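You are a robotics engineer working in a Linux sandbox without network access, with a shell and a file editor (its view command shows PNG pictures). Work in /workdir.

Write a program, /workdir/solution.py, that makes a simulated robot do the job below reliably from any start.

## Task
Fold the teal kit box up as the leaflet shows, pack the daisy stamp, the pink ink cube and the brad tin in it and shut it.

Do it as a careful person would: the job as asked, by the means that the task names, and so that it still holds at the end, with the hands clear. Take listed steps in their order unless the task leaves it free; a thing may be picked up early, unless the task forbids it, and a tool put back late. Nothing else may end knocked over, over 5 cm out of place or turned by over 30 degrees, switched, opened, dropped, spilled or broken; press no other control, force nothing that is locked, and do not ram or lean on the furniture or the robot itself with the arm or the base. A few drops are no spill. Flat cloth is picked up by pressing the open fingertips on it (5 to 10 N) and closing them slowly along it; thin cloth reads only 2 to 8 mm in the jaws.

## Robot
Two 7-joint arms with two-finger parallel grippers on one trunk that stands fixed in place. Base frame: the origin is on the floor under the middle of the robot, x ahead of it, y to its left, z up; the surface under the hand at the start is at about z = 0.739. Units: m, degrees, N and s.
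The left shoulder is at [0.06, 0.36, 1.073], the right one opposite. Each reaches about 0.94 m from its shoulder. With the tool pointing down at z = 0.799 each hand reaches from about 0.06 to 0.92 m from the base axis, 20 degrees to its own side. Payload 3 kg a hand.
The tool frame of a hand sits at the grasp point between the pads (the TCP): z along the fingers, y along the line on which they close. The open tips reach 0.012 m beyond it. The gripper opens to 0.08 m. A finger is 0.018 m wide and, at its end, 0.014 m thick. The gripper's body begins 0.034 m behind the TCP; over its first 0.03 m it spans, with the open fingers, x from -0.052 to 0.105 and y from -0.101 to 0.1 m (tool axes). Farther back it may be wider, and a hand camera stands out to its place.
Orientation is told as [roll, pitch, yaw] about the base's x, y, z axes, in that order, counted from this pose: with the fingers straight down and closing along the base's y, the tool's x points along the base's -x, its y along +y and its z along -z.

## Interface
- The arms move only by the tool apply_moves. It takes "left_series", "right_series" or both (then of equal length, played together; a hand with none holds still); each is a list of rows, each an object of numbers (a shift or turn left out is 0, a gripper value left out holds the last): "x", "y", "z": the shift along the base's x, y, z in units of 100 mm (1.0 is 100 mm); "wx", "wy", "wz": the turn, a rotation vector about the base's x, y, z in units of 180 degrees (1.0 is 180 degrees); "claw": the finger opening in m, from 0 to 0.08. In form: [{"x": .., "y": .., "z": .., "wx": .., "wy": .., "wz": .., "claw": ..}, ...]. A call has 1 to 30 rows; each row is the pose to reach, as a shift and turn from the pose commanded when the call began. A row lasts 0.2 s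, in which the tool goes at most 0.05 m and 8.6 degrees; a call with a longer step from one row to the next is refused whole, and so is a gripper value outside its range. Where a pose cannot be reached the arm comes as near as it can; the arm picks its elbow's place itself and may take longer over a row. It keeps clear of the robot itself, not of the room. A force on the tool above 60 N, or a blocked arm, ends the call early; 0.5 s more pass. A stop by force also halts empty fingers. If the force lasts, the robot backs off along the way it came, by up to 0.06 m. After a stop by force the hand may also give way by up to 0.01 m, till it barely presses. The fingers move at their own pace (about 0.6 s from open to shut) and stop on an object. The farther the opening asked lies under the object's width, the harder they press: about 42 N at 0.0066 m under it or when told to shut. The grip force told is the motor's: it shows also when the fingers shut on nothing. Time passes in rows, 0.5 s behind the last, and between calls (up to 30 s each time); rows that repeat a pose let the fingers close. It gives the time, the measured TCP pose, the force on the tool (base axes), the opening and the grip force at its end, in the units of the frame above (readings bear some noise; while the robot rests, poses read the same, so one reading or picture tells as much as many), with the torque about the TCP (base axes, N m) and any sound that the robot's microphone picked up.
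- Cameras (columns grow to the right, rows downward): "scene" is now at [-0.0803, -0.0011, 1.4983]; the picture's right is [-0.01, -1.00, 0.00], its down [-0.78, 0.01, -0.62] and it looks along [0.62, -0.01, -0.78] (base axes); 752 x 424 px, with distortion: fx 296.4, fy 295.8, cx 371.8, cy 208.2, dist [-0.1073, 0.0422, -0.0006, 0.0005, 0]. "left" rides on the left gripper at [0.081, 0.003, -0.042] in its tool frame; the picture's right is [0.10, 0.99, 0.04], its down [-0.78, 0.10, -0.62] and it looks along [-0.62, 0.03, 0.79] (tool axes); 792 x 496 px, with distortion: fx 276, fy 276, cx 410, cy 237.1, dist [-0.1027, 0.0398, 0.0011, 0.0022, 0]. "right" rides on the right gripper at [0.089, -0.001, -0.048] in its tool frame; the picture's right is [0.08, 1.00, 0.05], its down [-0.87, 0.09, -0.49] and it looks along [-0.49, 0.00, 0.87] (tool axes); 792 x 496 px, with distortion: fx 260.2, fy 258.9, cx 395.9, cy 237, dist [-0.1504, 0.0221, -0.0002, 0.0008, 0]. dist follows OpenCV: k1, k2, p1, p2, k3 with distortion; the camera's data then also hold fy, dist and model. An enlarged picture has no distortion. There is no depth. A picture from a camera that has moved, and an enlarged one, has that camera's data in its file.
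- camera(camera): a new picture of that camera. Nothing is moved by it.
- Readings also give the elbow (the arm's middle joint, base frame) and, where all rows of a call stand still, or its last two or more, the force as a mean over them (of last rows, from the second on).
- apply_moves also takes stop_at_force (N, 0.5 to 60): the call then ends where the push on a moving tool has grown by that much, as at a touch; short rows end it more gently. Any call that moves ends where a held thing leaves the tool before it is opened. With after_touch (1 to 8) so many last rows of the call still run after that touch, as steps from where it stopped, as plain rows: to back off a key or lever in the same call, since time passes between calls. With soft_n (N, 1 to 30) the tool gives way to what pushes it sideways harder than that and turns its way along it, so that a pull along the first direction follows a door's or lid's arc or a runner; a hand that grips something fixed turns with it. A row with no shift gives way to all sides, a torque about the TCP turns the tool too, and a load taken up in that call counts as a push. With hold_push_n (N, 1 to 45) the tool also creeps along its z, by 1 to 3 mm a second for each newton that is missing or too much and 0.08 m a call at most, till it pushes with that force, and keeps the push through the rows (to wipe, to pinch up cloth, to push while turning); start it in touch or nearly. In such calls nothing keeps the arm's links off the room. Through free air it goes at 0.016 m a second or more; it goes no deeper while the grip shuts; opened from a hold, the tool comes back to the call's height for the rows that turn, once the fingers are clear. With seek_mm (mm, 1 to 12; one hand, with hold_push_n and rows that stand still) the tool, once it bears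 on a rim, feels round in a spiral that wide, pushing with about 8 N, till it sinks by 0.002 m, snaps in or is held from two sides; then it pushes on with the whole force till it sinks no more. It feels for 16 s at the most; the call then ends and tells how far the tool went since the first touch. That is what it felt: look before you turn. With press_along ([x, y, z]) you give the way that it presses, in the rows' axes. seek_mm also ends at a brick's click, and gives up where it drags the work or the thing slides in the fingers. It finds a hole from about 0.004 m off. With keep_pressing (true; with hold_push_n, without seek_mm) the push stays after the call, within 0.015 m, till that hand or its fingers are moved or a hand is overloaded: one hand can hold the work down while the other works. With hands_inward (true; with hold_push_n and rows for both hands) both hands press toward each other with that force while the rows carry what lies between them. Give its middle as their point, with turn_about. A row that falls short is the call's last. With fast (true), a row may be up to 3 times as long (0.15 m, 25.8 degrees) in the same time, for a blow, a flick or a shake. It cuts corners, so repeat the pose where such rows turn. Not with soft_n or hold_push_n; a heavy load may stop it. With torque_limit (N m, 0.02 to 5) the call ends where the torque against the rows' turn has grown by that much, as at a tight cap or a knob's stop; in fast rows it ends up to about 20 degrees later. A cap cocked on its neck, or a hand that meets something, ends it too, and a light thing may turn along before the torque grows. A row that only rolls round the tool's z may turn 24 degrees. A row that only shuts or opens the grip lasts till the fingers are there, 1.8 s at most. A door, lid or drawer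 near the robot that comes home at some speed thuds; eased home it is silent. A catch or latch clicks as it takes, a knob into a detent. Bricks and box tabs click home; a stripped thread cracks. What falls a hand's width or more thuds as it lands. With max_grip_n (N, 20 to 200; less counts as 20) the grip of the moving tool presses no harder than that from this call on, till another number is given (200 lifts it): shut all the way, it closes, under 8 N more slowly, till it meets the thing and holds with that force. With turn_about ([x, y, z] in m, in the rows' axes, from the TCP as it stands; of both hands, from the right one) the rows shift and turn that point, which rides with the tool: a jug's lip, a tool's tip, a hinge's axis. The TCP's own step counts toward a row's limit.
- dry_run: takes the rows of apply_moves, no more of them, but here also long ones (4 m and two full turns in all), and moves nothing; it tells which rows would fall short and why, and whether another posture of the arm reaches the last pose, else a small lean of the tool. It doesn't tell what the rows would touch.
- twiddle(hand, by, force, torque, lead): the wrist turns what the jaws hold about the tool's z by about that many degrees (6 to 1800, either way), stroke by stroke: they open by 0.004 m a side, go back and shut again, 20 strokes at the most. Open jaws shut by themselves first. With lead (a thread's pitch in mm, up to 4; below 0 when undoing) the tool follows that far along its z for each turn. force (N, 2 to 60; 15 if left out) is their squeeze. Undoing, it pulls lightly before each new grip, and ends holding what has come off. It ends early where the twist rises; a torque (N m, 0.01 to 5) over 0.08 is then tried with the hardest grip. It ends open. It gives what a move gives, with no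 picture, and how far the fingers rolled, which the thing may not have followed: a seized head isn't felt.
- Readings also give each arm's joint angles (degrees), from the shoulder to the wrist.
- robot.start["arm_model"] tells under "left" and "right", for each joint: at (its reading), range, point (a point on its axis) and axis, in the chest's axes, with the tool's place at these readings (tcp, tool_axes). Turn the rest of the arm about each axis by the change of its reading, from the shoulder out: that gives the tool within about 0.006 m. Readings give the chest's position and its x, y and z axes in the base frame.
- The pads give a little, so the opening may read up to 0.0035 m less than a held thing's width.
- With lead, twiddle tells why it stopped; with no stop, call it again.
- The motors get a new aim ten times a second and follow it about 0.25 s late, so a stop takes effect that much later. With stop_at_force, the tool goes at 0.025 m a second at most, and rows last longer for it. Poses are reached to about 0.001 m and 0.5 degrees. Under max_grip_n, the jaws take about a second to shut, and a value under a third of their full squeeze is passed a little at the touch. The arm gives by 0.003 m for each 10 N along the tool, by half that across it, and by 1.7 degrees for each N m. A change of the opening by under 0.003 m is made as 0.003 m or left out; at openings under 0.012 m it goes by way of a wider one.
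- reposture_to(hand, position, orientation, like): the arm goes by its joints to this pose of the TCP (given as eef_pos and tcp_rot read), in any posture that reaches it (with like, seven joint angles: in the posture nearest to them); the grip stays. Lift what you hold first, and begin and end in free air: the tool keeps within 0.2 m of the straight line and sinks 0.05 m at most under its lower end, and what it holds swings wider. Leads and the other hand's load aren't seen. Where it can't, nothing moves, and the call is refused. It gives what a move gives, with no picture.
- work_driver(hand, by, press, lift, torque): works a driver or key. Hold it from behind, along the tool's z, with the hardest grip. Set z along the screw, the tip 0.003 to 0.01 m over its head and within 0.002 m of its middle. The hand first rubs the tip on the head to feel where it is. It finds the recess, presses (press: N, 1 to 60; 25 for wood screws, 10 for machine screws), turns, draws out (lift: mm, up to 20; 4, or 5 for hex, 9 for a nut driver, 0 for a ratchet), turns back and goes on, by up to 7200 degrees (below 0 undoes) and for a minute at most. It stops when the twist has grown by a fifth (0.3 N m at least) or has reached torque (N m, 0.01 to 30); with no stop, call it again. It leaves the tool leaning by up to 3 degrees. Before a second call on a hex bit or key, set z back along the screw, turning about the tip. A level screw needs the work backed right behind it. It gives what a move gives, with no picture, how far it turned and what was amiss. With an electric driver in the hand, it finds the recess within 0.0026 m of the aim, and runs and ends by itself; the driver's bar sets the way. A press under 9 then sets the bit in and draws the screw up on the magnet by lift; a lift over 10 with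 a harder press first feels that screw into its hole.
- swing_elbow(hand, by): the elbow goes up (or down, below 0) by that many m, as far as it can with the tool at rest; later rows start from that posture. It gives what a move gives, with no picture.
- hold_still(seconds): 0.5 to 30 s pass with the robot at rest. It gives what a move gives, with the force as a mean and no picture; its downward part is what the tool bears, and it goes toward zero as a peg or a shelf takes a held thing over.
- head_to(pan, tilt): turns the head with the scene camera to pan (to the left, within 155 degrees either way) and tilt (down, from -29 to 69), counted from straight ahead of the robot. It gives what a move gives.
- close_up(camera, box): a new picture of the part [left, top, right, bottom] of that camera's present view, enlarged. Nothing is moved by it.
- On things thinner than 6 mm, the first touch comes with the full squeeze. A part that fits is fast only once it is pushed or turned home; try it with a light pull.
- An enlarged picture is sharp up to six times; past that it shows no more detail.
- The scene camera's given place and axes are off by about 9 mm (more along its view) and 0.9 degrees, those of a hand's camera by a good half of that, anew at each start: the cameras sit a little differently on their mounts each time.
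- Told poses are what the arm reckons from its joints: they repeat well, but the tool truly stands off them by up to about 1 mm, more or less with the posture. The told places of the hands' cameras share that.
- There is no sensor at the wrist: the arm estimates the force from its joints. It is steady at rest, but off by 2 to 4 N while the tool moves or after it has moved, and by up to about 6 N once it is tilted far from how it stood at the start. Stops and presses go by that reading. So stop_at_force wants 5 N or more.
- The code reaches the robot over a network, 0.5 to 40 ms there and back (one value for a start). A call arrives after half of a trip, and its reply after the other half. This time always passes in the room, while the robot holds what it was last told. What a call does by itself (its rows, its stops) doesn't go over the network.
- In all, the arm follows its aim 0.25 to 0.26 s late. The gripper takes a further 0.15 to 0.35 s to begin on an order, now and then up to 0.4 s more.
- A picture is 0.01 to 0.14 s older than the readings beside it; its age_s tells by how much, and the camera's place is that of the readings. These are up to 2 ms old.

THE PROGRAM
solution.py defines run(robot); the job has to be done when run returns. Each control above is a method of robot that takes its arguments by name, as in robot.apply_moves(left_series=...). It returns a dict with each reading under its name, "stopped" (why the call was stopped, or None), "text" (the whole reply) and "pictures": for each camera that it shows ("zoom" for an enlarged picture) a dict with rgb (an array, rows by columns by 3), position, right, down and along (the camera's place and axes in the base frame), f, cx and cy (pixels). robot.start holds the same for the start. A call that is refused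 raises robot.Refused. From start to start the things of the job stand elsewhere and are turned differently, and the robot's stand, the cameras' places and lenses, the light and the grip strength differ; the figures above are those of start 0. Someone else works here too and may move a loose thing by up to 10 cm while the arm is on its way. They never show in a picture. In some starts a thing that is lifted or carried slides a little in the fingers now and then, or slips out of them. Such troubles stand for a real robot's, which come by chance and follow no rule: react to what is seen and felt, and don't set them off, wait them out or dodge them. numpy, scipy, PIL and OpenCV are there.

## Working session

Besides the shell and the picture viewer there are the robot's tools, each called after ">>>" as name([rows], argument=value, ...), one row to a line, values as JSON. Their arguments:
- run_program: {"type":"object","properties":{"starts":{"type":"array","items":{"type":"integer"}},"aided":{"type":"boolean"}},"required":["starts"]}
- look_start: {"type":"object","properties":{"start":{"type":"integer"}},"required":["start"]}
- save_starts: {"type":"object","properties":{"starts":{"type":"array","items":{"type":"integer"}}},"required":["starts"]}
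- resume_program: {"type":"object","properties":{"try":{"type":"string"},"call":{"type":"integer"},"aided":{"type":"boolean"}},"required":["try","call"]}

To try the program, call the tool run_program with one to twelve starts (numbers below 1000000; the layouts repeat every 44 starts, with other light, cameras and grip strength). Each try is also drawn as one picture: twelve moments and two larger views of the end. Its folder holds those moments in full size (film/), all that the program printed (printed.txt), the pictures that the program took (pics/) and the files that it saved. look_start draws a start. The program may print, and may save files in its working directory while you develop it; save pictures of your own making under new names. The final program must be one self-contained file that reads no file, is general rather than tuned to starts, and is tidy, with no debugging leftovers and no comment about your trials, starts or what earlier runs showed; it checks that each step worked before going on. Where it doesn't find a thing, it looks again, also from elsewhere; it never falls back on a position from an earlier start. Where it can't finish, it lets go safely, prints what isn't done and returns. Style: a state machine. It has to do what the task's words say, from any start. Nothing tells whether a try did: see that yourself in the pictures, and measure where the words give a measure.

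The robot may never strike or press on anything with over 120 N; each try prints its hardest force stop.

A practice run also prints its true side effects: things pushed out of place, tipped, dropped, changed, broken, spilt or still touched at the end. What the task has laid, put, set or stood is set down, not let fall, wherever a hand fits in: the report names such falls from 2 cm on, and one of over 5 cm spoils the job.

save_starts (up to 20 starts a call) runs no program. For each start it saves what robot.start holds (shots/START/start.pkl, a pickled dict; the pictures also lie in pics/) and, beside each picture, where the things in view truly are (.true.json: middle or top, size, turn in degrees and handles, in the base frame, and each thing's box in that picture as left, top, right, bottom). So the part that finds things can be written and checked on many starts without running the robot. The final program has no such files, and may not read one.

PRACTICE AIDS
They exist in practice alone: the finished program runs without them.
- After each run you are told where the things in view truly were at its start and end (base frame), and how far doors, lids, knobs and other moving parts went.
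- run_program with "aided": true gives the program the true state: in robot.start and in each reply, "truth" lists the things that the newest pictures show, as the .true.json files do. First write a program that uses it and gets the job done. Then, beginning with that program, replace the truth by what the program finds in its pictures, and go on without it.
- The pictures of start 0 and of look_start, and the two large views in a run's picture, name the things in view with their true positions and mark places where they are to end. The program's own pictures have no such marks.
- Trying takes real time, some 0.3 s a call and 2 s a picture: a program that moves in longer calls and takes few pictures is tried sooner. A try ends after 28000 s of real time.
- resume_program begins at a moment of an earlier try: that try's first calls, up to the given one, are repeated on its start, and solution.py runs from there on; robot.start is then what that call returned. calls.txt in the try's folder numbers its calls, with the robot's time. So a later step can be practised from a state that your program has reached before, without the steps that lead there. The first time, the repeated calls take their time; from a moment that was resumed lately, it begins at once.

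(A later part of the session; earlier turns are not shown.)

```bash
cd /workdir && cat src/g_bench.py src/h_job.py
```

```text
# ---------------------------------------------------------------------------------------------- the workbench

ROUGH_TABLE_HEIGHT = 739.0
TRAVEL_HEIGHT = 215.0


class Bench:
    """Keeps track of the box and moves the hands about it. Poses are given in the box frame."""

    def __init__(self, robot):
        self.arms = Arms(robot)
        self.mounts = {camera: np.zeros(6) for camera in ("scene", *SIDE)}
        self.box = flat_blank(500, 0, ROUGH_TABLE_HEIGHT, 0)
        self.table = self.overview = None
        self.goods, self.packed = {}, set()

    def world(self, pose):
        return compose(box_frame(self.box), pose)

    def local(self, pose):
        origin, axes = box_frame(self.box)
        return (pose[0] - origin) @ axes, axes.T @ pose[1]

    def go(self, hand, path, gap=None, **options):
        path = path if isinstance(path, list) else [path]
        return self.arms.move({hand: [self.world(pose) for pose in path]}, {hand: gap}, **options)

    def approach(self, hand, pose, gap, work=()):
        """Comes down to the pose from high on the hand's own side, in a posture that suits the work."""
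        place, axes = self.world(pose)
        high = np.array([place[0], place[1] - 60 * SIDE[hand], max(place[2], self.box["z"] + TRAVEL_HEIGHT)])
        self.arms.take_posture(hand, self.roomy(hand, high, axes), [self.world(p) for p in (pose, *work)])
        self.go(hand, pose, gap)

    def roomy(self, hand, place, axes):
        """The pose in free air, moved away from the wall and from the hand's own shoulder where these are near."""
        if self.table:
            place = place + [0, max(140 - inside_by(flat(place), [self.table.end]), 0), 0]
        ahead, aside, _ = place - 200 * axes[:, 2] - self.arms.shoulder[hand]
        return place + [max(np.sqrt(max(360**2 - aside**2, 0)) - ahead, 0), 0, 0], axes

    def rise(self, *hands):
        paths = {}
        for hand in hands:
            place, axes = self.arms.pose(hand)
            way = self.box["z"] + TRAVEL_HEIGHT - place[2]
            if way > 10:
                paths[hand] = [(place + way / 2 * UP, axes), self.roomy(hand, place + [0, -50 * SIDE[hand], way], axes)]
        if paths:
            self.arms.move(paths)

    def let_go(self):
        """Sets down what the hands hold, opens them and draws them away, a hand that pins the card down last."""
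        for hand in sorted(SIDE, key=lambda h: self.arms.force(h)[2]):
            (place, axes), gap = self.arms.pose(hand), self.arms.gap(hand)
            if self.arms.reading[f"{hand}_grip_force"] > 8 and gap > 1:
                if 25 < gap < 56:
                    self.arms.lower(hand, (np.append(place[:2], self.box["z"] + 16), axes))
                self.arms.grip(hand, min(gap + 14, 80))
            if place[2] < self.box["z"] + 180:
                self.arms.move({hand: shifted(self.arms.pose(hand), 25 * (UP - axes[:, 2]))}, step=8)
        self.rise(*SIDE)

    def park(self, *hands):
        self.rise(*hands)
        for hand in hands:
            self.arms.take_posture(hand, (np.array([480, -450 * SIDE[hand], self.box["z"] + 280]), tool(-130 * SIDE[hand])))

    def feel(self, hand, pose, leeway=3):
        """How much higher than the pose the hand meets something firm."""
        self.go(hand, shifted(pose, leeway * UP), step=25)
        for _ in range(8):
            self.arms.press(hand, 8, rows=3 + int(leeway / 2), keep=False)
            if self.arms.force(hand)[2] > 5.5:
                return self.arms.pose(hand)[0][2] - self.world(pose)[0][2]
        raise Setback(f"the {hand} hand felt nothing under it")

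    def hold(self, hand, spot, axes, gap, force=28):
        """Pins the card down at the spot; the push stays until the hand moves again."""
        pose = put_corner(np.add(spot, (0, 0, 7)), axes, -UP)
        self.approach(hand, shifted(pose, 75 * UP), gap, [pose])
        self.go(hand, pose, step=25)
        self.arms.press(hand, force, rows=5)

    def view(self, camera):
        return View(camera, self.arms.call("camera", camera=camera)["pictures"][camera], self.mounts[camera])

    def close_up(self, points):
        pixels = self.overview.project(points)
        frame = np.clip([pixels.min(0) - 22, pixels.max(0) + 22], 0, self.overview.size - 1).astype(int)
        reply = self.arms.call("close_up", camera="scene", box=frame.ravel().tolist())
        return View("scene", reply["pictures"]["zoom"], self.mounts["scene"])

    def view_all_round(self, twist=0, height=240):
        """Pictures of the box from the head and from both hands, which stand back on opposite sides of it."""
        corners = np.concatenate(panel_corners(self.box))
        middle = (corners.min(0) + corners.max(0)) / 2
        self.rise(*SIDE)
        for hand in sorted(SIDE, key=lambda h: SIDE[h] * (middle - self.arms.pose(h)[0])[1]):
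            camera = twist - 90 * SIDE[hand]
            x, y, _ = middle + (height - 20) * heading(camera)
            place = np.array([np.clip(x, 360, 660), y, self.box["z"] + height])
            self.arms.take_posture(hand, self.roomy(hand, place, tool(camera)))
        self.arms.move(dict(self.arms.aim), dict.fromkeys(SIDE, 80))
        self.arms.wait(0.5)
        views = [self.close_up(corners), self.view("left"), self.view("right")]
        self.arms.move({hand: self.roomy(hand, place - [0, 110 * SIDE[hand], 0], axes)
                        for hand, (place, axes) in self.arms.aim.items()})
        return views

    def survey(self, *creases):
        """Measures where the box is and how far the creases are folded."""
        for _ in range(3):
            views = self.view_all_round()
            box = measure_box(views, self.box, creases)
            if overlap(views, box) > 0.8 and edge_support(views, box) > 0.55:
                self.box = box
                return
            self.box = search_box(self.view("scene"), box)
        raise Setback("the box is not to be made out")

    def glance(self, hand):
        """Corrects the box's place from where the hand hovers, and notices if it has been moved."""
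        self.arms.wait(0.5)
        views = [self.view(hand)]
        box = fit_edges(views, self.box, spans=(14, 7, 4), slack=0.1)
        if edge_support(views, box) < 0.42:
            raise Setback("the box is no longer where it was")
        self.box = box

    def look_round(self):
        """Finds the blank and the table, feels its height and calibrates the cameras on the blank's outline."""
        self.park(*SIDE)
        self.overview = self.view("scene")
        self.box = search_box(self.overview, self.box)
        if overlap([self.overview], self.box) < 0.7:
            self.arms.call("head_to", pan=-10, tilt=50)
            raise Setback("the flat box is not in sight")
        middle = put((0, 0, 2 * HALF_CARD), tool(-120 - self.box["yaw"]))
        self.approach("right", shifted(middle, 80 * UP), 0)
        self.box["z"] += self.feel("right", middle, leeway=25)
        views = [view for place in ((45, 215), (-45, 215), (0, 260)) for view in self.view_all_round(*place)]
        box = fit_edges(views, fit_silhouette(views, self.box), mounts=self.mounts, spans=(20, 12, 6, 3))
        if min(edge_support([view], box) for view in views) < 0.5:
            raise Setback("the pictures of the flat box do not agree")
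        self.box = box
        self.overview.remount(self.mounts["scene"])
        self.table = Table(self.overview, search_box(self.overview, box))

    def way_to(self, site):
        return self.table.way_to(site, {**self.box, "tipped": False}, self.arms.shoulder)

    def slide_blank(self, site):
        """Slides the flat blank to the site under the fingertips of both hands, a part of a turn at a time."""
        for _ in range(6):
            places = self.way_to(site)
            if len(places) == 1:
                return
            places = places[np.abs(places[:, 2] - places[0, 2]) < 60]
            across = -90 - (places[0, 2] + places[-1, 2]) / 2
            grips = {hand: put_corner(100 * s * heading(across) + 2 * UP, tool(across + 90 - 90 * s, 12), -UP)
                     for hand, s in SIDE.items()}
            for hand, pose in grips.items():
                self.approach(hand, shifted(pose, 70 * UP), 0, [pose, self.moved(pose, places[-1])])
            self.glance("left")
            for height, step in ((9, 25), (0, 2)):
                self.arms.move({hand: self.world(shifted(pose, height * UP)) for hand, pose in grips.items()}, step=step)
            self.steer(grips, places)
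            self.survey()
        raise Setback("the blank would not slide into place")

    def moved(self, pose, place):
        """Where a pose comes to be when the box is taken to the place."""
        return self.local(compose(box_frame({**self.box, **dict(zip(PLACE, place))}), pose))

    def steer(self, grips, places):
        """Takes the box along the places with the hands that are on it."""
        if len(places) > 1:
            self.arms.move({hand: [self.world(self.moved(pose, p)) for p in places] for hand, pose in grips.items()})
            self.box.update(zip(PLACE, places[-1]))

    def pinch(self, grasp, work=()):
        """The right hand takes a wall of the box between its fingers."""
        self.park("left")
        self.approach("right", shifted(grasp, -60 * grasp[1][:, 2]), 40, [grasp, *work])
        self.glance("right")
        self.go("right", grasp, step=15)
        self.arms.grip("right", 0)
        if not 0.8 < self.arms.gap("right") < 14:
            raise Setback("the fingers missed the wall")

    def unpinch(self, grasp):
        self.arms.grip("right", 40)
        self.go("right", shifted(grasp, -60 * grasp[1][:, 2]), step=20)


# ---------------------------------------------------------------------------------------------- folding

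SIDES_SITE = Site((-120, -100, -80), {hand: [(s * 100, 195), (s * 170, 0), (s * 74, -118)] for hand, s in SIDE.items()},
                  FLOOR + mirrored([(165, 0), (55, 220)]), mirrored([(175, 0)]))
FRONT_SITE = Site((-200, -175, -145), {"left": [(-52, -220), (-105, -110), (-52, -57)], "right": [(0, 180), (115, 0)]},
                  FLOOR + [(0, 140), (-52, -200)], [(-52, -210), (-52, -245)])
BACK_SITE = Site((-150, -135, -110), {"right": [(0, -68), (0, 300)]}, FLOOR + [(0, 200)], [(0, 400)])
LID_SITE = Site((-130, -105, -60), {"left": [(-80, 200), (-170, 212)], "right": [(170, 212), (45, 350), (0, -68)]},
                mirrored([(150, 212), (45, 320), (60, 0)]), mirrored([(162, 212), (45, 335)]) + [(45, 385)])
PACK_SITE = Site((-195, -183, -180), {"left": mirrored([(55, 0)]), "right": [(55, 300), (55, 200)]},
                 mirrored([(110, -100), (110, 100)]), [(0, 470), (0, -100)])


def rising(angle):
    """The way that starts along the box's y and is turned up by the angle."""
    return np.array([0, cosd(angle), sind(angle)])


def front_grasp(tilt=0.0):
    """The grasp on the front wall while the tray is tilted back about the back wall's crease."""
    return compose(pivot(BACK_HINGE, rx(-tilt)), (np.array([0, FRONT_Y, 30.0]), tool(0)))


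def on_inner_wall(front, top, far, off=HALF_CARD):
    """A point on the outside of the inner wall, with the front wall and the wall's top folded by these angles."""
    return (np.array([0, -71.6, HALF_CARD]) + 49.1 * rising(180 - front) + 6.7 * rising(180 - front - top / 2)
            + far * rising(180 - front - top) + off * rising(270 - front - top))


def on_lid(slope):
    """The open right hand pushes the lid, which rises at the slope; at last its rear finger backs the back wall."""
    wall, far = np.interp(slope, [30, 45, 90, 125], [30, 40, 70, 90]), np.interp(slope, [90, 128, 152, 180], [122, 85, 70, 73])
    point = BACK_HINGE + WALL * rising(wall) + far * rising(slope) + HALF_CARD * rising(slope - 90)
    if slope < 152:
        lean = np.interp(slope, [40, 90, 128, 152], [25, 42, 42, 38])
    else:
        lean = np.degrees(np.arccos(min((73.6 - point[1]) / 80, 0.96)))
    return put(point, rx(-lean) @ tool(0), (0, np.interp(180 - slope - lean, [-6, 6], [40, 40 + FINGER]), TIP))


def on_flap(slope, fold):
    """The left fingertips on the outside of the flap, folded that far under the lid."""
    point = BACK_HINGE + WALL * UP + LID * rising(slope) + 28 * rising(slope + fold) + 5.5 * rising(slope + fold - 90)
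    return put_corner(np.maximum(point, (0, -np.inf, 66)), tool(90, -58), (0, 1, 0))


class Folder(Bench):
    """The folds of the leaflet."""

    locked = False

    def catch_edge(self, hand, beside):
        """Sets the back of a finger firmly against a flat edge; beside gives its pose by distance and height."""
        self.go(hand, [beside(7, 40), beside(7, 4)], step=25)
        self.go(hand, [beside(5, 0.3), beside(-7, 0.3)], step=1.3)
        if length(self.arms.force(hand)[:2]) < 5:
            raise Setback("the finger did not catch the edge of the card")

    def crease(self, hand, name, along, top, holder, sideways=False):
        """Folds a panel up from the table to the top angle and holds it there, so that the crease sets.

        The back of a finger first catches the panel's edge and lifts it; the finger then goes under it and pushes.
        """
        panel = PANELS[name]
        out = np.cross(UP, np.append(panel.axis, 0))
        hinge = np.append(panel.hinge, 0) + along * np.abs(np.append(panel.axis, 0))
        width = ((panel.outline - hinge) @ out).max()

        def back(far, height, lean=0.0):
            axes = turn(lean * np.cross(UP, out)) @ tool(0 if sideways else -90)
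            return put_back(hinge + far * out + height * UP, axes, -out)

        def tip(far, height, lean=12.0):
            if sideways:
                return back(far, height, 0.8 * lean)
            return put_corner(hinge + far * out + height * UP, tool(bearing(out), lean), -out)

        def arc(angle, far, off):
            return far * cosd(angle) + off * sind(angle), HALF_CARD + far * sind(angle) - off * cosd(angle)

        def lifting(angle, short):
            return back(*arc(angle, width - short, 1.2), np.interp(angle, [0, 25, 70], [0, 3, 15]))

        def pushing(angle):
            return tip(*arc(angle, width - 11, stand), np.interp(angle, [120, 150], [12, 22]))

        stand = HALF_CARD + (0 if sideways else 4)
        self.approach(hand, back(width + 8, 75), 0, [back(width, 0), tip(width, 8), pushing(top)])
        self.glance(hand)
        hinge = hinge + UP * self.feel(hand, back(width + 8, 0))
        self.go(hand, back(width + (8 if sideways else 30), 75))
        self.hold(HAND[-SIDE[hand]], *holder)
        self.glance(hand)
        if self.box[name] < 22:
            self.catch_edge(hand, lambda off, height: back(width + off, height))
            self.go(hand, [lifting(min(angle, 60), 8.5) for angle in (2, 4, 7, *range(10, 86, 5))])
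            self.go(hand, [lifting(48, 6), lifting(36, 2), lifting(28, -4), back(width + 10, 16)])
        self.go(hand, [tip(width + 10, 16), tip(width + 10, stand + 5), tip(width + 10, stand + 3)])
        self.go(hand, [tip(width + 3, stand + 3), tip(width - 3, stand + 3), *map(pushing, np.linspace(30, top, 18))])
        self.arms.wait(8)
        self.go(hand, [*map(pushing, np.linspace(top, 0.45 * top, 10)), tip(45, 75)])
        self.box[name] = 0.6 * top

    def raise_side(self, hand):
        s = SIDE[hand]
        if max(self.box["left side"], self.box["right side"]) < 10:
            self.slide_blank(SIDES_SITE)
        self.crease(hand, f"{hand} side", 0, 138, ((-25 * s, 0, 3), tool(90 + 90 * s, 10), 60))

    def turn_ears(self, hand):
        """Takes each ear of a side between the fingers and turns it far enough round to spring back square."""
        s, ends = SIDE[hand], {-1: f"{hand} front ear", 1: f"{hand} back ear"}
        lean = 90 - self.box[f"{hand} side"]

        def fork(e, angle, up=0):
            axes = ry(s * np.interp(angle, [0, 70, 140], [lean, 5, 0])) @ rz(s * e * angle)
            return compose((np.array([s * 86.5, e * 68.2, HALF_CARD]), axes),
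                           (np.array([0, e * 44, 40 + up]), tool(90 - 90 * s - 90 * s * e)))

        self.hold(HAND[-s], (-62 * s, 195, 3), tool(90 + 90 * s, 16), 40)
        for e, name in ends.items():
            start = self.box[name]
            if start < 80:
                self.rise(hand)
                self.approach(hand, fork(e, start, 45), 36, [fork(e, 75), fork(e, 150)])
                self.glance(hand)
                self.go(hand, fork(e, start), step=20)
                self.arms.grip(hand, 5)
                self.go(hand, [fork(e, angle) for angle in np.linspace(start, 150, 24)])
                self.arms.wait(9)
                self.go(hand, [fork(e, angle) for angle in np.linspace(150, 88, 10)])
                self.arms.grip(hand, 30)
                self.go(hand, fork(e, 88, 50))
                self.box[name] = 88

    def lock_front(self):
        """Raises the front wall, rolls it over the ears and squeezes it until its tabs click into the slots."""
        spread = 34

        def finger(point, lean=0.0, aside=0.0, inside=False):
            axes = rx(lean) @ tool(180, aside)
            edge = (-spread / 2 if inside else spread / 2 + FINGER) * np.sign(axes[1, 1])
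            return put(np.add(point, (-52, 0, 0)), axes, (5 * (aside > 0), edge, TIP))

        def lifting(front, far):
            return finger(on_inner_wall(front, min(20, 2 * front), far, 1.2) + ground * UP, front / 8)

        def astride(y, height):
            return put((-50, y, height), tool(180))

        places = self.way_to(FRONT_SITE)
        if len(places) > 1:
            grasp = compose((np.array([86.5, 0, HALF_CARD]), ry(90 - self.box["right side"])), (34 * UP, tool(90)))
            self.pinch(grasp, [self.moved(grasp, places[-1])])
            self.steer({"right": grasp}, places)
            self.unpinch(grasp)
            self.survey()
        self.approach("left", finger((0, -186, 75)), spread, [finger((0, -74, 14), 15, 15, True), astride(-61, 10)])
        self.glance("left")
        ground = self.feel("left", finger((0, -186, 0)))
        self.go("left", finger((0, -186, 75)))
        self.hold("right", (0, 135, 3), tool(90, 12), 80)
        self.glance("left")
        self.catch_edge("left", lambda off, height: finger((0, -178 - off, ground + height)))
        self.go("left", [lifting(min(front, 30), 42) for front in (0.6, 1.4, *np.arange(2.5, 43, 2.5))])
        self.go("left", [lifting(22, 45), lifting(15, 50), lifting(12, 56), finger((0, -188, 25)), finger((0, -188, 8))])
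        self.rise("right")
        self.hold("right", (0, 72, RIM - 1), tool(90, 10), 80, 20)
        self.arms.press("right", 28, gap=72, rows=6)
        self.go("left", [finger((0, -176, 8)),
                         *(finger(on_inner_wall(a, min(25, 2 * a), 42 - 0.15 * a), 3) for a in range(4, 41, 4))])
        self.go("left", [finger(on_inner_wall(a, 5 + a / 2, 36), 3) for a in range(45, 91, 5)])
        self.go("left", [finger(on_inner_wall(90, a, 37), (a - 50) / 3, (a - 50) / 3) for a in range(55, 96, 5)])
        self.go("left", [finger((0, -74, height), 15, 15, True) for height in (36, 14)], step=2)
        self.rise("right")
        self.go("left", astride(-74 + spread / 2, 18), step=3, swing=4)
        self.go("left", astride(-61, 18), 25)
        self.go("left", astride(-61, 10), step=2)
        clicks = self.arms.clicks
        for _ in range(4):
            self.go("left", astride(-66, 10), 0, step=1)
            self.arms.grip("left", 0)
            if self.arms.gap("left") < 11:
                self.arms.press("left", 22, rows=8, keep=False)
            self.arms.grip("left", 24)
            if self.arms.clicks >= clicks + 2:
                break
        else:
            raise Setback("the tabs did not click into their slots")
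        self.locked = True
        self.box.update({"front": 90, "top": 89, "inner": 91, "left side": 89, "right side": 89,
                         "left front ear": 90, "right front ear": 90})

    def tilt_tray(self, start, end):
        self.go("right", [shifted(front_grasp(tilt), -0.7 * sind(tilt) * UP) for tilt in np.linspace(start, end, 18)])

    def raise_back(self):
        """Creases the back wall by standing the tray on it, and leaves the tray tilted, with the lid on the table."""
        places = self.way_to(BACK_SITE)
        self.pinch(front_grasp(), [self.moved(front_grasp(tilt), places[-1]) for tilt in (0, 45, 88)])
        self.steer({"right": front_grasp()}, places)
        self.tilt_tray(0, 88)
        self.arms.wait(8)
        self.tilt_tray(88, 0)
        self.box["back"] = 44
        self.steer({"right": front_grasp()}, self.way_to(LID_SITE))
        self.tilt_tray(0, 44)
        self.box["tipped"] = True
        self.unpinch(front_grasp(44))

    def fold_wing(self, hand):
        s = SIDE[hand]
        self.crease(hand, f"{hand} wing", 212, 153, ((-35 * s, 200, 3), tool(90 + 90 * s, 12), 20))

    def fold_flap(self):
        self.crease("right", "flap", 45, 104, ((-35, 205, 3), tool(180, 12), 20), sideways=True)

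    def set_upright(self):
        tilt = self.box["back"] * self.box["tipped"]
        places = self.way_to(PACK_SITE)
        self.pinch(front_grasp(tilt), [front_grasp(), self.moved(front_grasp(), places[-1])])
        self.tilt_tray(tilt, 0)
        self.box["tipped"] = False
        self.steer({"right": front_grasp()}, places)
        self.unpinch(front_grasp())

    def shut(self):
        """The left hand holds the tray and then tucks the flap in while the right hand brings the lid down."""
        def over_front(y, height):
            return put_corner((0, y, height), tool(90, -58), -UP)

        start = self.box["back"] + self.box["lid"] - 8
        self.hold("left", (0, FRONT_Y, RIM), tool(90, -58), 40, 18)
        self.approach("right", shifted(on_lid(start), (0, 35, 60)), 80, [on_lid(slope) for slope in (90, 150, 180)])
        self.go("right", [shifted(on_lid(start), (0, 35, 0)), on_lid(start)], step=20)
        self.go("right", [on_lid(slope) for slope in np.linspace(start, 128, 16)])
        self.go("right", [on_lid(slope) for slope in np.linspace(128, 151, 12)])
        self.go("left", over_front(FRONT_Y, 64), step=3)
        self.go("left", [over_front(-125, 64), over_front(-125, 90)], step=15)
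        self.go("left", [on_flap(151, fold) for fold in np.linspace(45, 108, 11)], step=6)
        self.arms.move({"right": [self.world(on_lid(slope)) for slope in (153, 156, 159)],
                        "left": [self.world(on_flap(slope, 108)) for slope in (153, 156, 159)]})
        self.go("right", [on_lid(slope) for slope in (161, 164, 167, 170)])
        self.go("left", shifted(on_flap(159, 108), (0, -40, 10)))
        self.go("right", [on_lid(slope) for slope in np.linspace(170, 181, 7)], guard=25)
        self.arms.wait(8)
        self.go("right", shifted(on_lid(180), (0, 15, 80)), step=20)
        self.box.update({"back": 90, "lid": 90, "flap": 90, "left wing": 90, "right wing": 90})
```

```bash
cd /workdir && cat src/e_room.py src/f_goods.py src/i_pack.py
```

```text
# ---------------------------------------------------------------------------------------------- the table

Site = namedtuple("Site", "yaws wrists support sweep")
BOARD_SIZE, BOARD_HEIGHT = (97, 233), 6.0
FLOOR = PANELS["floor"].outline[:, :2].tolist()
MAP_STEP = 4


def warmth(rgb):
    return (rgb[..., 0] - rgb[..., 2]) / (rgb[..., 0] + rgb[..., 2] + 4)


def heading(angle):
    return np.array([cosd(angle), sind(angle), 0.0])


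def flat(points):
    """Spots on the table as complex numbers."""
    return np.asarray(points)[..., :2] @ [1, 1j]


def placed(points, places):
    """Points of the box frame as they lie on the table for each place (x, y, yaw)."""
    return flat(places)[..., None] + np.exp(1j * np.radians(places[..., 2:])) * flat(points)


def inside_by(spots, borders):
    """How far the spots lie inside all the borders, each given by its outward bearing and its distance."""
    return np.min([far - (spots * np.exp(-1j * np.radians(way))).real for way, far in borders], 0)


def outside_by(spots, corners):
    """How far the spots lie outside a convex polygon."""
    corners = corners[:, :2] @ np.eye(2, 3)
    normals = edge_normals(corners)
    return -inside_by(spots, zip(bearing(normals.T), dot(normals, corners)))


def slide(start, end, count):
    """Places from start to end along which the middle of the card goes straight."""
    def middle(places):
        return 58 * np.stack([-sind(places[..., 2]), cosd(places[..., 2]), 0 * places[..., 2]], -1)

    way = np.linspace(start + middle(start), end + middle(end), count + 1)[1:]
    return way - middle(way)


class Table:
    """Where the table ends and what stands on it, as the head's camera sees it; chooses places to work at."""

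    def __init__(self, view, box):
        self.view, self.centre = view, box_frame(box)[0]
        self.outline = np.concatenate(panel_corners(box)) - self.centre
        self.grid = np.dstack(np.meshgrid(np.arange(100, 1200, MAP_STEP), np.arange(-900, 750, MAP_STEP), box["z"]))
        self.rgb = sample(view.rgb, view.project(self.grid))
        blank = np.ones(self.rgb.shape[:2], np.uint8)
        for corners in panel_corners(box):
            cv2.fillConvexPoly(blank, np.round((corners - self.grid[0, 0])[:, :2] / MAP_STEP).astype(np.int32), 0)
        self.off_blank = MAP_STEP * cv2.distanceTransform(blank, cv2.DIST_L2, 3)
        self.warmth = np.median(warmth(self.rgb)[(self.off_blank > 15) & (self.off_blank < 90)])
        self.front = self.find_edge(np.arange(156, 205, 1.0), np.arange(-500, 400, 15))
        behind = self.front[1] - self.centre @ heading(self.front[0])
        self.end = self.find_edge([self.front[0] + 90], np.arange(20, 550, 10) - behind)
        self.leaflet = self.find_leaflet()
        self.board = self.find_board()
        self.things = [self.board]

    def find_edge(self, ways, along):
        """The nearest straight line, seen from the blank in one of the ways, at which the wood ends."""
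        distances = np.arange((self.outline @ heading(np.mean(ways))).max() - 80, 850, 3)
        scores = []
        for way in ways:
            line = self.centre + distances[:, None, None] * heading(way) + along[:, None] * heading(way + 90)
            near, far = (sample(self.view.rgb, self.view.project(line + k * heading(way))) + 4 for k in (-7, 5))
            ratio = np.log(near / far)
            change = np.abs(ratio.mean(-1)) + 1.5 * np.ptp(ratio, axis=-1)
            scores.append((change.clip(0, 0.45) ** 2 * (warmth(near) > 0.6 * self.warmth) * ~is_teal(far)).mean(1))
        scores = np.array(scores)
        first = np.argmax(scores.max(0) > 0.6 * scores.max())
        way, far = np.unravel_index(np.argmax(scores[:, :first + 10]), scores[:, :first + 10].shape)
        return ways[way], distances[far] + self.centre @ heading(ways[way])

    def find_leaflet(self):
        """The leaflet stands a little in front of where its lowest teal drawings seem to lie on the table."""
        spots = flat(self.grid)
        depth = inside_by(spots, [self.front])
        drawn = is_teal(self.rgb) & (self.off_blank > 30) & (depth > 450) & (inside_by(spots, [self.end]) > 0)
        drawn = cv2.erode(drawn.astype(np.uint8), np.ones((5, 5), np.uint8)) > 0
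        if not drawn.any():
            raise Setback("the leaflet is not in sight")
        return self.front[0] + 180, depth[drawn].min() - 70 - self.front[1]

    def find_board(self):
        """The corners of the grey board."""
        on_table = inside_by(flat(self.grid), [self.front, self.end, self.leaflet]) > 0
        grey = (warmth(self.rgb) < self.warmth / 2 - 0.04) & on_table & (self.off_blank > 6)
        grey = cv2.morphologyEx(cv2.medianBlur(grey.astype(np.uint8), 3), cv2.MORPH_CLOSE, np.ones((6, 6), np.uint8))
        shapes = [cv2.minAreaRect(self.grid[part][:, :2].astype(np.float32)) for part in blobs(grey)]
        misfits = [length(np.sort(shape[1]) - BOARD_SIZE) for shape in shapes]
        if min(misfits, default=np.inf) > 90:
            raise Setback("the goods board is not in sight")
        return cv2.boxPoints(shapes[int(np.argmin(misfits))]).astype(float)

    def clearance(self, spots):
        """The room between the spots and the robot, the wall, the leaflet and whatever lies on the table."""
        room = inside_by(spots, [(180, -180), (self.end[0], self.end[1] + 30), self.leaflet])
        return np.min([room, *(outside_by(spots, corners) for corners in self.things)], 0)

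    def trouble(self, places, card, support):
        """Grows as the card comes near an obstacle or its points of support come near the table's edge."""
        room = self.clearance(placed(card, places)).min(-1)
        hold = inside_by(placed(support, places), [self.front, self.end]).min(-1)
        return (30 - room).clip(0) ** 2 + (20 - hold).clip(0) ** 2

    def way_to(self, site, box, shoulders):
        """The places that lead the box from where it is to the best one for the work, if moving it is worth while."""
        here = np.array([box["x"], box["y"], wrap(box["yaw"] + 150) - 150])
        yaws = np.arange(site.yaws[0], site.yaws[-1] + 1, 5)
        places = np.r_[[here], list(itertools.product(range(280, 760, 15), range(-450, 200, 15), yaws))]
        cost = self.trouble(places, np.r_[footprint(box), site.sweep], site.support)
        cost += ((places[:, 2] - site.yaws[1]) / 3) ** 2 + 1e4 * (np.abs(places[:, 2] - yaws.mean()) > np.ptp(yaws) / 2 + 4)
        for hand, wrists in site.wrists.items():
            far = np.abs(placed(wrists, places) - flat(shoulders[hand]))
            cost += ((far.max(1) - 660).clip(0) / 8) ** 2 + (far.max(1) - 750).clip(0) ** 2
            cost += ((350 - far.min(1)).clip(0) / 4) ** 2
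        away = length((places - here)[:, :2])
        cost += away / 4 + ((away - 170).clip(0) / 4) ** 2
        cost[0] -= 50
        return self.route(box, places[np.argmin(cost)]) if np.argmin(cost) else places[:1]

    def route(self, box, goal):
        """Places that lead the box to the goal, by way of a roomy spot to turn at where it needs one."""
        here, card = np.array([box["x"], box["y"], goal[2] + wrap(box["yaw"] - goal[2])]), footprint(box)
        spots = np.array(list(itertools.product(range(320, 720, 20), range(-480, 120, 20), [0])))
        turns = [spots + np.append(-58 * heading(yaw + 90)[:2], yaw) for yaw in (here[2], goal[2])]
        stops = np.stack(np.broadcast_arrays(here, *turns, goal))
        stops = np.concatenate([np.r_[[here], slide(here, goal, 3)][:, None], stops], 1)
        cost = sum(self.trouble(slide(a, b, 9), card, FLOOR).mean(0) * length(b - a) / 100 + length(b - a) / 4
                   for a, b in zip(stops, stops[1:]))
        stops = stops[:, np.argmin(cost)]
        legs = [slide(a, b, int(length((b - a) * [1, 1, 3]) / 14) + 1) for a, b in zip(stops, stops[1:])]
        return np.concatenate([stops[:1], *legs])


def footprint(box):
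    """Points all over what the card covers, in the box frame."""
    panels = panel_corners({**box, "x": 0, "y": 0, "yaw": 0})
    points = np.concatenate([around(corners[:, :2], 60) for corners in panels])
    return points[np.unique(np.round(points / 12), axis=0, return_index=True)[1]]


# ---------------------------------------------------------------------------------------------- seeing the goods

Good = namedtuple("Good", "slot shapes turns hue bright dull contrast")
Found = namedtuple("Found", "score place yaw corners")
GOOD_HEIGHT = 19.5


def oblong(long, wide):
    return np.array(mirrored([(long / 2, -wide / 2), (long / 2, wide / 2)])) @ np.eye(2, 3)


def disc(across):
    return np.array([across / 2 * heading(angle) for angle in range(0, 360, 10)])


# Each good has its slot in the tray and an outline. Its hue is stronger in one ring round its middle than in another.
GOODS = {
    "daisy stamp": Good(-53, [oblong(50 * k, 38 * k) for k in (0.95, 1, 1.05)], 180, (1, 1, -2), (0, 4), (7, 11), 0.5),
    "pink ink cube": Good(-1, [oblong(side, side) for side in range(32, 41, 2)], 90, (1, -2, 1), (10, 19), (30, 34), 0.3),
    "brad tin": Good(52, [disc(across) for across in range(40, 51, 2)], 1, (0, 1, 1), (12, 18), (22, 30), 0.25),
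}


def ring_mean(image, radii):
    far = np.hypot(*np.mgrid[-radii[1]:radii[1] + 1, -radii[1]:radii[1] + 1])
    ring = (far >= radii[0]) & (far <= radii[1])
    return cv2.filter2D(image, -1, ring / ring.sum())


def outline_match(edges, corners, foot):
    """How well the edges follow the outline of a top face, and that of the foot where it shows, at each pixel."""
    points = around(corners, 1)
    normals = edge_normals(points)
    shows = normals @ foot > 4
    points, normals = np.r_[points, points[shows] + foot], np.r_[normals, normals[shows]]
    half = int(np.abs(points[:, :2]).max()) + 1
    kernel = np.zeros((2 * half + 1, 2 * half + 1), np.complex64)
    np.add.at(kernel, tuple(np.round(points[:, 1::-1]).astype(int).T + half), flat(normals) ** 2)
    return (cv2.filter2D(edges.real, -1, kernel.real) + cv2.filter2D(edges.imag, -1, kernel.imag)) / len(points)


def find_good(view, name, near, reach):
    """The likeliest place of a good within reach of a point on the surface that it stands on."""
    good, span = GOODS[name], np.arange(-reach - 50, reach + 51)
    grid = np.dstack(np.meshgrid(span, span, 0)) + near
    pixels = view.project(grid + GOOD_HEIGHT * UP)
    logs = np.log(cv2.GaussianBlur(sample(view.rgb, pixels), (0, 0), 0.7) + 12)
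    edges = ((np.gradient(logs, axis=1) + 1j * np.gradient(logs, axis=0)) ** 2).sum(-1).astype(np.complex64)
    edges *= view.shows(pixels, 3) / (cv2.dilate(np.abs(edges), np.ones((5, 5), np.uint8)) + 0.002)
    hue = logs @ good.hue
    colour = ((ring_mean(hue, good.bright) - ring_mean(hue, good.dull)) / good.contrast).clip(0, 1)
    colour *= view.shows(pixels, 15) & (length(grid - near) <= reach)
    foot = (view.eye - near) * [1, 1, 0] * GOOD_HEIGHT / (view.eye - near)[2]
    found = []
    for shape, yaw in itertools.product(good.shapes, range(0, good.turns, 3)):
        scores = outline_match(edges, shape @ rz(yaw).T, foot) * colour
        place = grid.reshape(-1, 3)[scores.argmax()]
        found.append(Found(scores.max(), place, yaw, place + shape @ rz(yaw).T))
    return max(found, key=lambda each: each.score)


# ---------------------------------------------------------------------------------------------- packing

Grasp = namedtuple("Grasp", "pose width outline")
TRAY = oblong(173, 137)
GRIP_HEIGHT, CARRY_LIFT, HOVER_LIFT, PLAY = 20.5, 57.0, 70.0, 14.0


class Job(Folder):
    """Adds the packing to the folds. The left hand packs."""

    def off_tray(self, points):
        return outside_by(flat(points), TRAY @ rz(self.box["yaw"]).T + box_frame(self.box)[0])

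    def ground(self, place):
        """The point of the table, the board or the tray's floor under the place."""
        rise = BOARD_HEIGHT * (outside_by(flat(place), self.table.board) < 0) + 3 * (self.off_tray(place) < 0)
        return np.append(place[:2], self.box["z"] + rise)

    def look_for(self, name):
        """Looks down on the board, and from there on toward the box, until the good shows; notes all it sees."""
        board, box = self.ground(self.table.board.mean(0)), box_frame(self.box)[0]
        self.goods.pop(name, None)
        self.rise("left")
        for share, camera in ((0, 90), (0.4, 20), (0.9, 90), (-0.3, 45), (0, 135), (1.3, 45)):
            spot = board + share * (box - board)
            self.arms.take_posture("left", self.roomy("left", *put(spot + 260 * UP, tool(camera, -27), (81, 0, -42))))
            self.arms.grip("left", 80)
            view = self.view("left")
            seen = {each: find_good(view, each, spot, 230) for each in GOODS if each not in self.packed}
            self.goods.update({each: found for each, found in seen.items() if found.score > 0.2})
            if name in self.goods:
                return
        raise Setback(f"the {name} is not in sight")

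    def room(self, name, grasp, pose):
        """The room round the open fingers and the good between them if the grasp stood at the pose."""
        def pads(thick):
            pad = around(oblong(18, thick), 4) + [0, (grasp.width + PLAY + thick) / 2, 0]
            return np.r_[pad, -pad, around(grasp.outline, 5)] @ pose[1].T + pose[0]

        others = [outside_by(flat(pads(FINGER)), found.corners) for each, found in self.goods.items() if each != name]
        return np.concatenate([np.abs(self.off_tray(pads(26))) - 3, *others]).min()

    def slot(self, name, grasp):
        """The pose that sets the good down in the tray, with room round it and near its own slot."""
        axes = tool(self.box["yaw"] + 180 * (grasp.pose[1][0, 0] > 0))
        spots = sorted(itertools.product(range(-60, 61, 4), range(-14, 19, 8)),
                       key=lambda spot: np.hypot(spot[0] - GOODS[name].slot, spot[1] - 2))
        poses = [(self.world((np.append(spot, 3 + GRIP_HEIGHT), axes))[0], axes) for spot in spots]
        return max(poses, key=lambda pose: min(self.room(name, grasp, pose), 5))

    def grasp(self, name, camera):
        found, axes = self.goods[name], tool(camera)
        outline = (found.corners - found.place) @ axes
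        return Grasp((self.ground(found.place) + GRIP_HEIGHT * UP, axes), np.ptp(outline[:, 1]), outline)

    def choose_grasp(self, name):
        def merit(grasp):
            hand = np.array([(0, 105, 0), (0, -105, 0), (110, 0, 0)]) @ grasp.pose[1].T + grasp.pose[0]
            room = min(self.room(name, grasp._replace(outline=grasp.outline / 9), grasp.pose),
                       inside_by(flat(hand), [self.table.leaflet]).min())
            home = box_frame(self.box)[0], tool(self.box["yaw"] + 180 * (grasp.pose[1][0, 0] > 0))
            ease = self.arms.best_posture("left", [shifted(pose, HOVER_LIFT * UP) for pose in (grasp.pose, home)])[0]
            return 3 * min(room, 8) + min(ease, 10) + ease / 10 + grasp.width / 4

        turns = range(0, 360, 90 if GOODS[name].turns > 1 else 20)
        return max((self.grasp(name, self.goods[name].yaw + angle) for angle in turns), key=merit)

    def check_below(self, name, place):
        """Finds the good exactly from where the left hand hovers over it."""
        self.arms.wait(0.5)
        self.goods[name] = find_good(self.view("left"), name, self.ground(place), 14)
        if self.goods[name].score < 0.2:
            raise Setback(f"the {name} is not under the hand")

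    def pick(self, name):
        grasp = self.choose_grasp(name)
        hover, home = (self.local(shifted(pose, HOVER_LIFT * UP)) for pose in (grasp.pose, self.slot(name, grasp)))
        self.approach("left", hover, 80, [home])
        self.check_below(name, grasp.pose[0])
        camera = bearing(grasp.pose[1][:, 0])
        grasp = self.grasp(name, camera + wrap(4 * (self.goods[name].yaw - camera)) / 4 * (GOODS[name].turns > 1))
        self.arms.move({"left": shifted(grasp.pose, 22 * UP)}, {"left": grasp.width + PLAY}, step=15)
        if self.arms.lower("left", grasp.pose) > 4:
            raise Setback(f"the fingers met something on their way to the {name}")
        self.arms.grip("left", 0)
        if abs(self.arms.gap("left") + 1.5 - grasp.width) > 6:
            raise Setback(f"the fingers did not close squarely on the {name}")
        return grasp

    def set_down(self, name, grasp, pose):
        """Carries the good over the pose and lowers it until it stands. Tells whether it stood where it should."""
        self.arms.move({"left": [shifted(end, (self.box["z"] + 3 + GRIP_HEIGHT + CARRY_LIFT - end[0][2]) * UP)
                                 for end in (self.arms.pose("left"), pose)]}, step=30)
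        above = self.arms.gap("left") > 15 and self.arms.lower("left", shifted(pose, -3 * UP))
        if self.arms.gap("left") < 15:
            raise Setback(f"the {name} slipped out of the fingers")
        if above > 13:
            return False
        self.arms.grip("left", grasp.width + PLAY - 3)
        self.arms.move({"left": shifted(pose, HOVER_LIFT * UP)}, step=15)
        return True

    def pack(self, name):
        self.park("right")
        self.look_for(name)
        grasp = self.pick(name)
        slot = self.slot(name, grasp)
        if not self.set_down(name, grasp, slot):
            self.set_down(name, grasp, grasp.pose)
            raise Setback(f"something is in the way of the {name}")
        self.arms.grip("left", 80)
        self.check_below(name, slot[0])
        self.packed.add(name)
```

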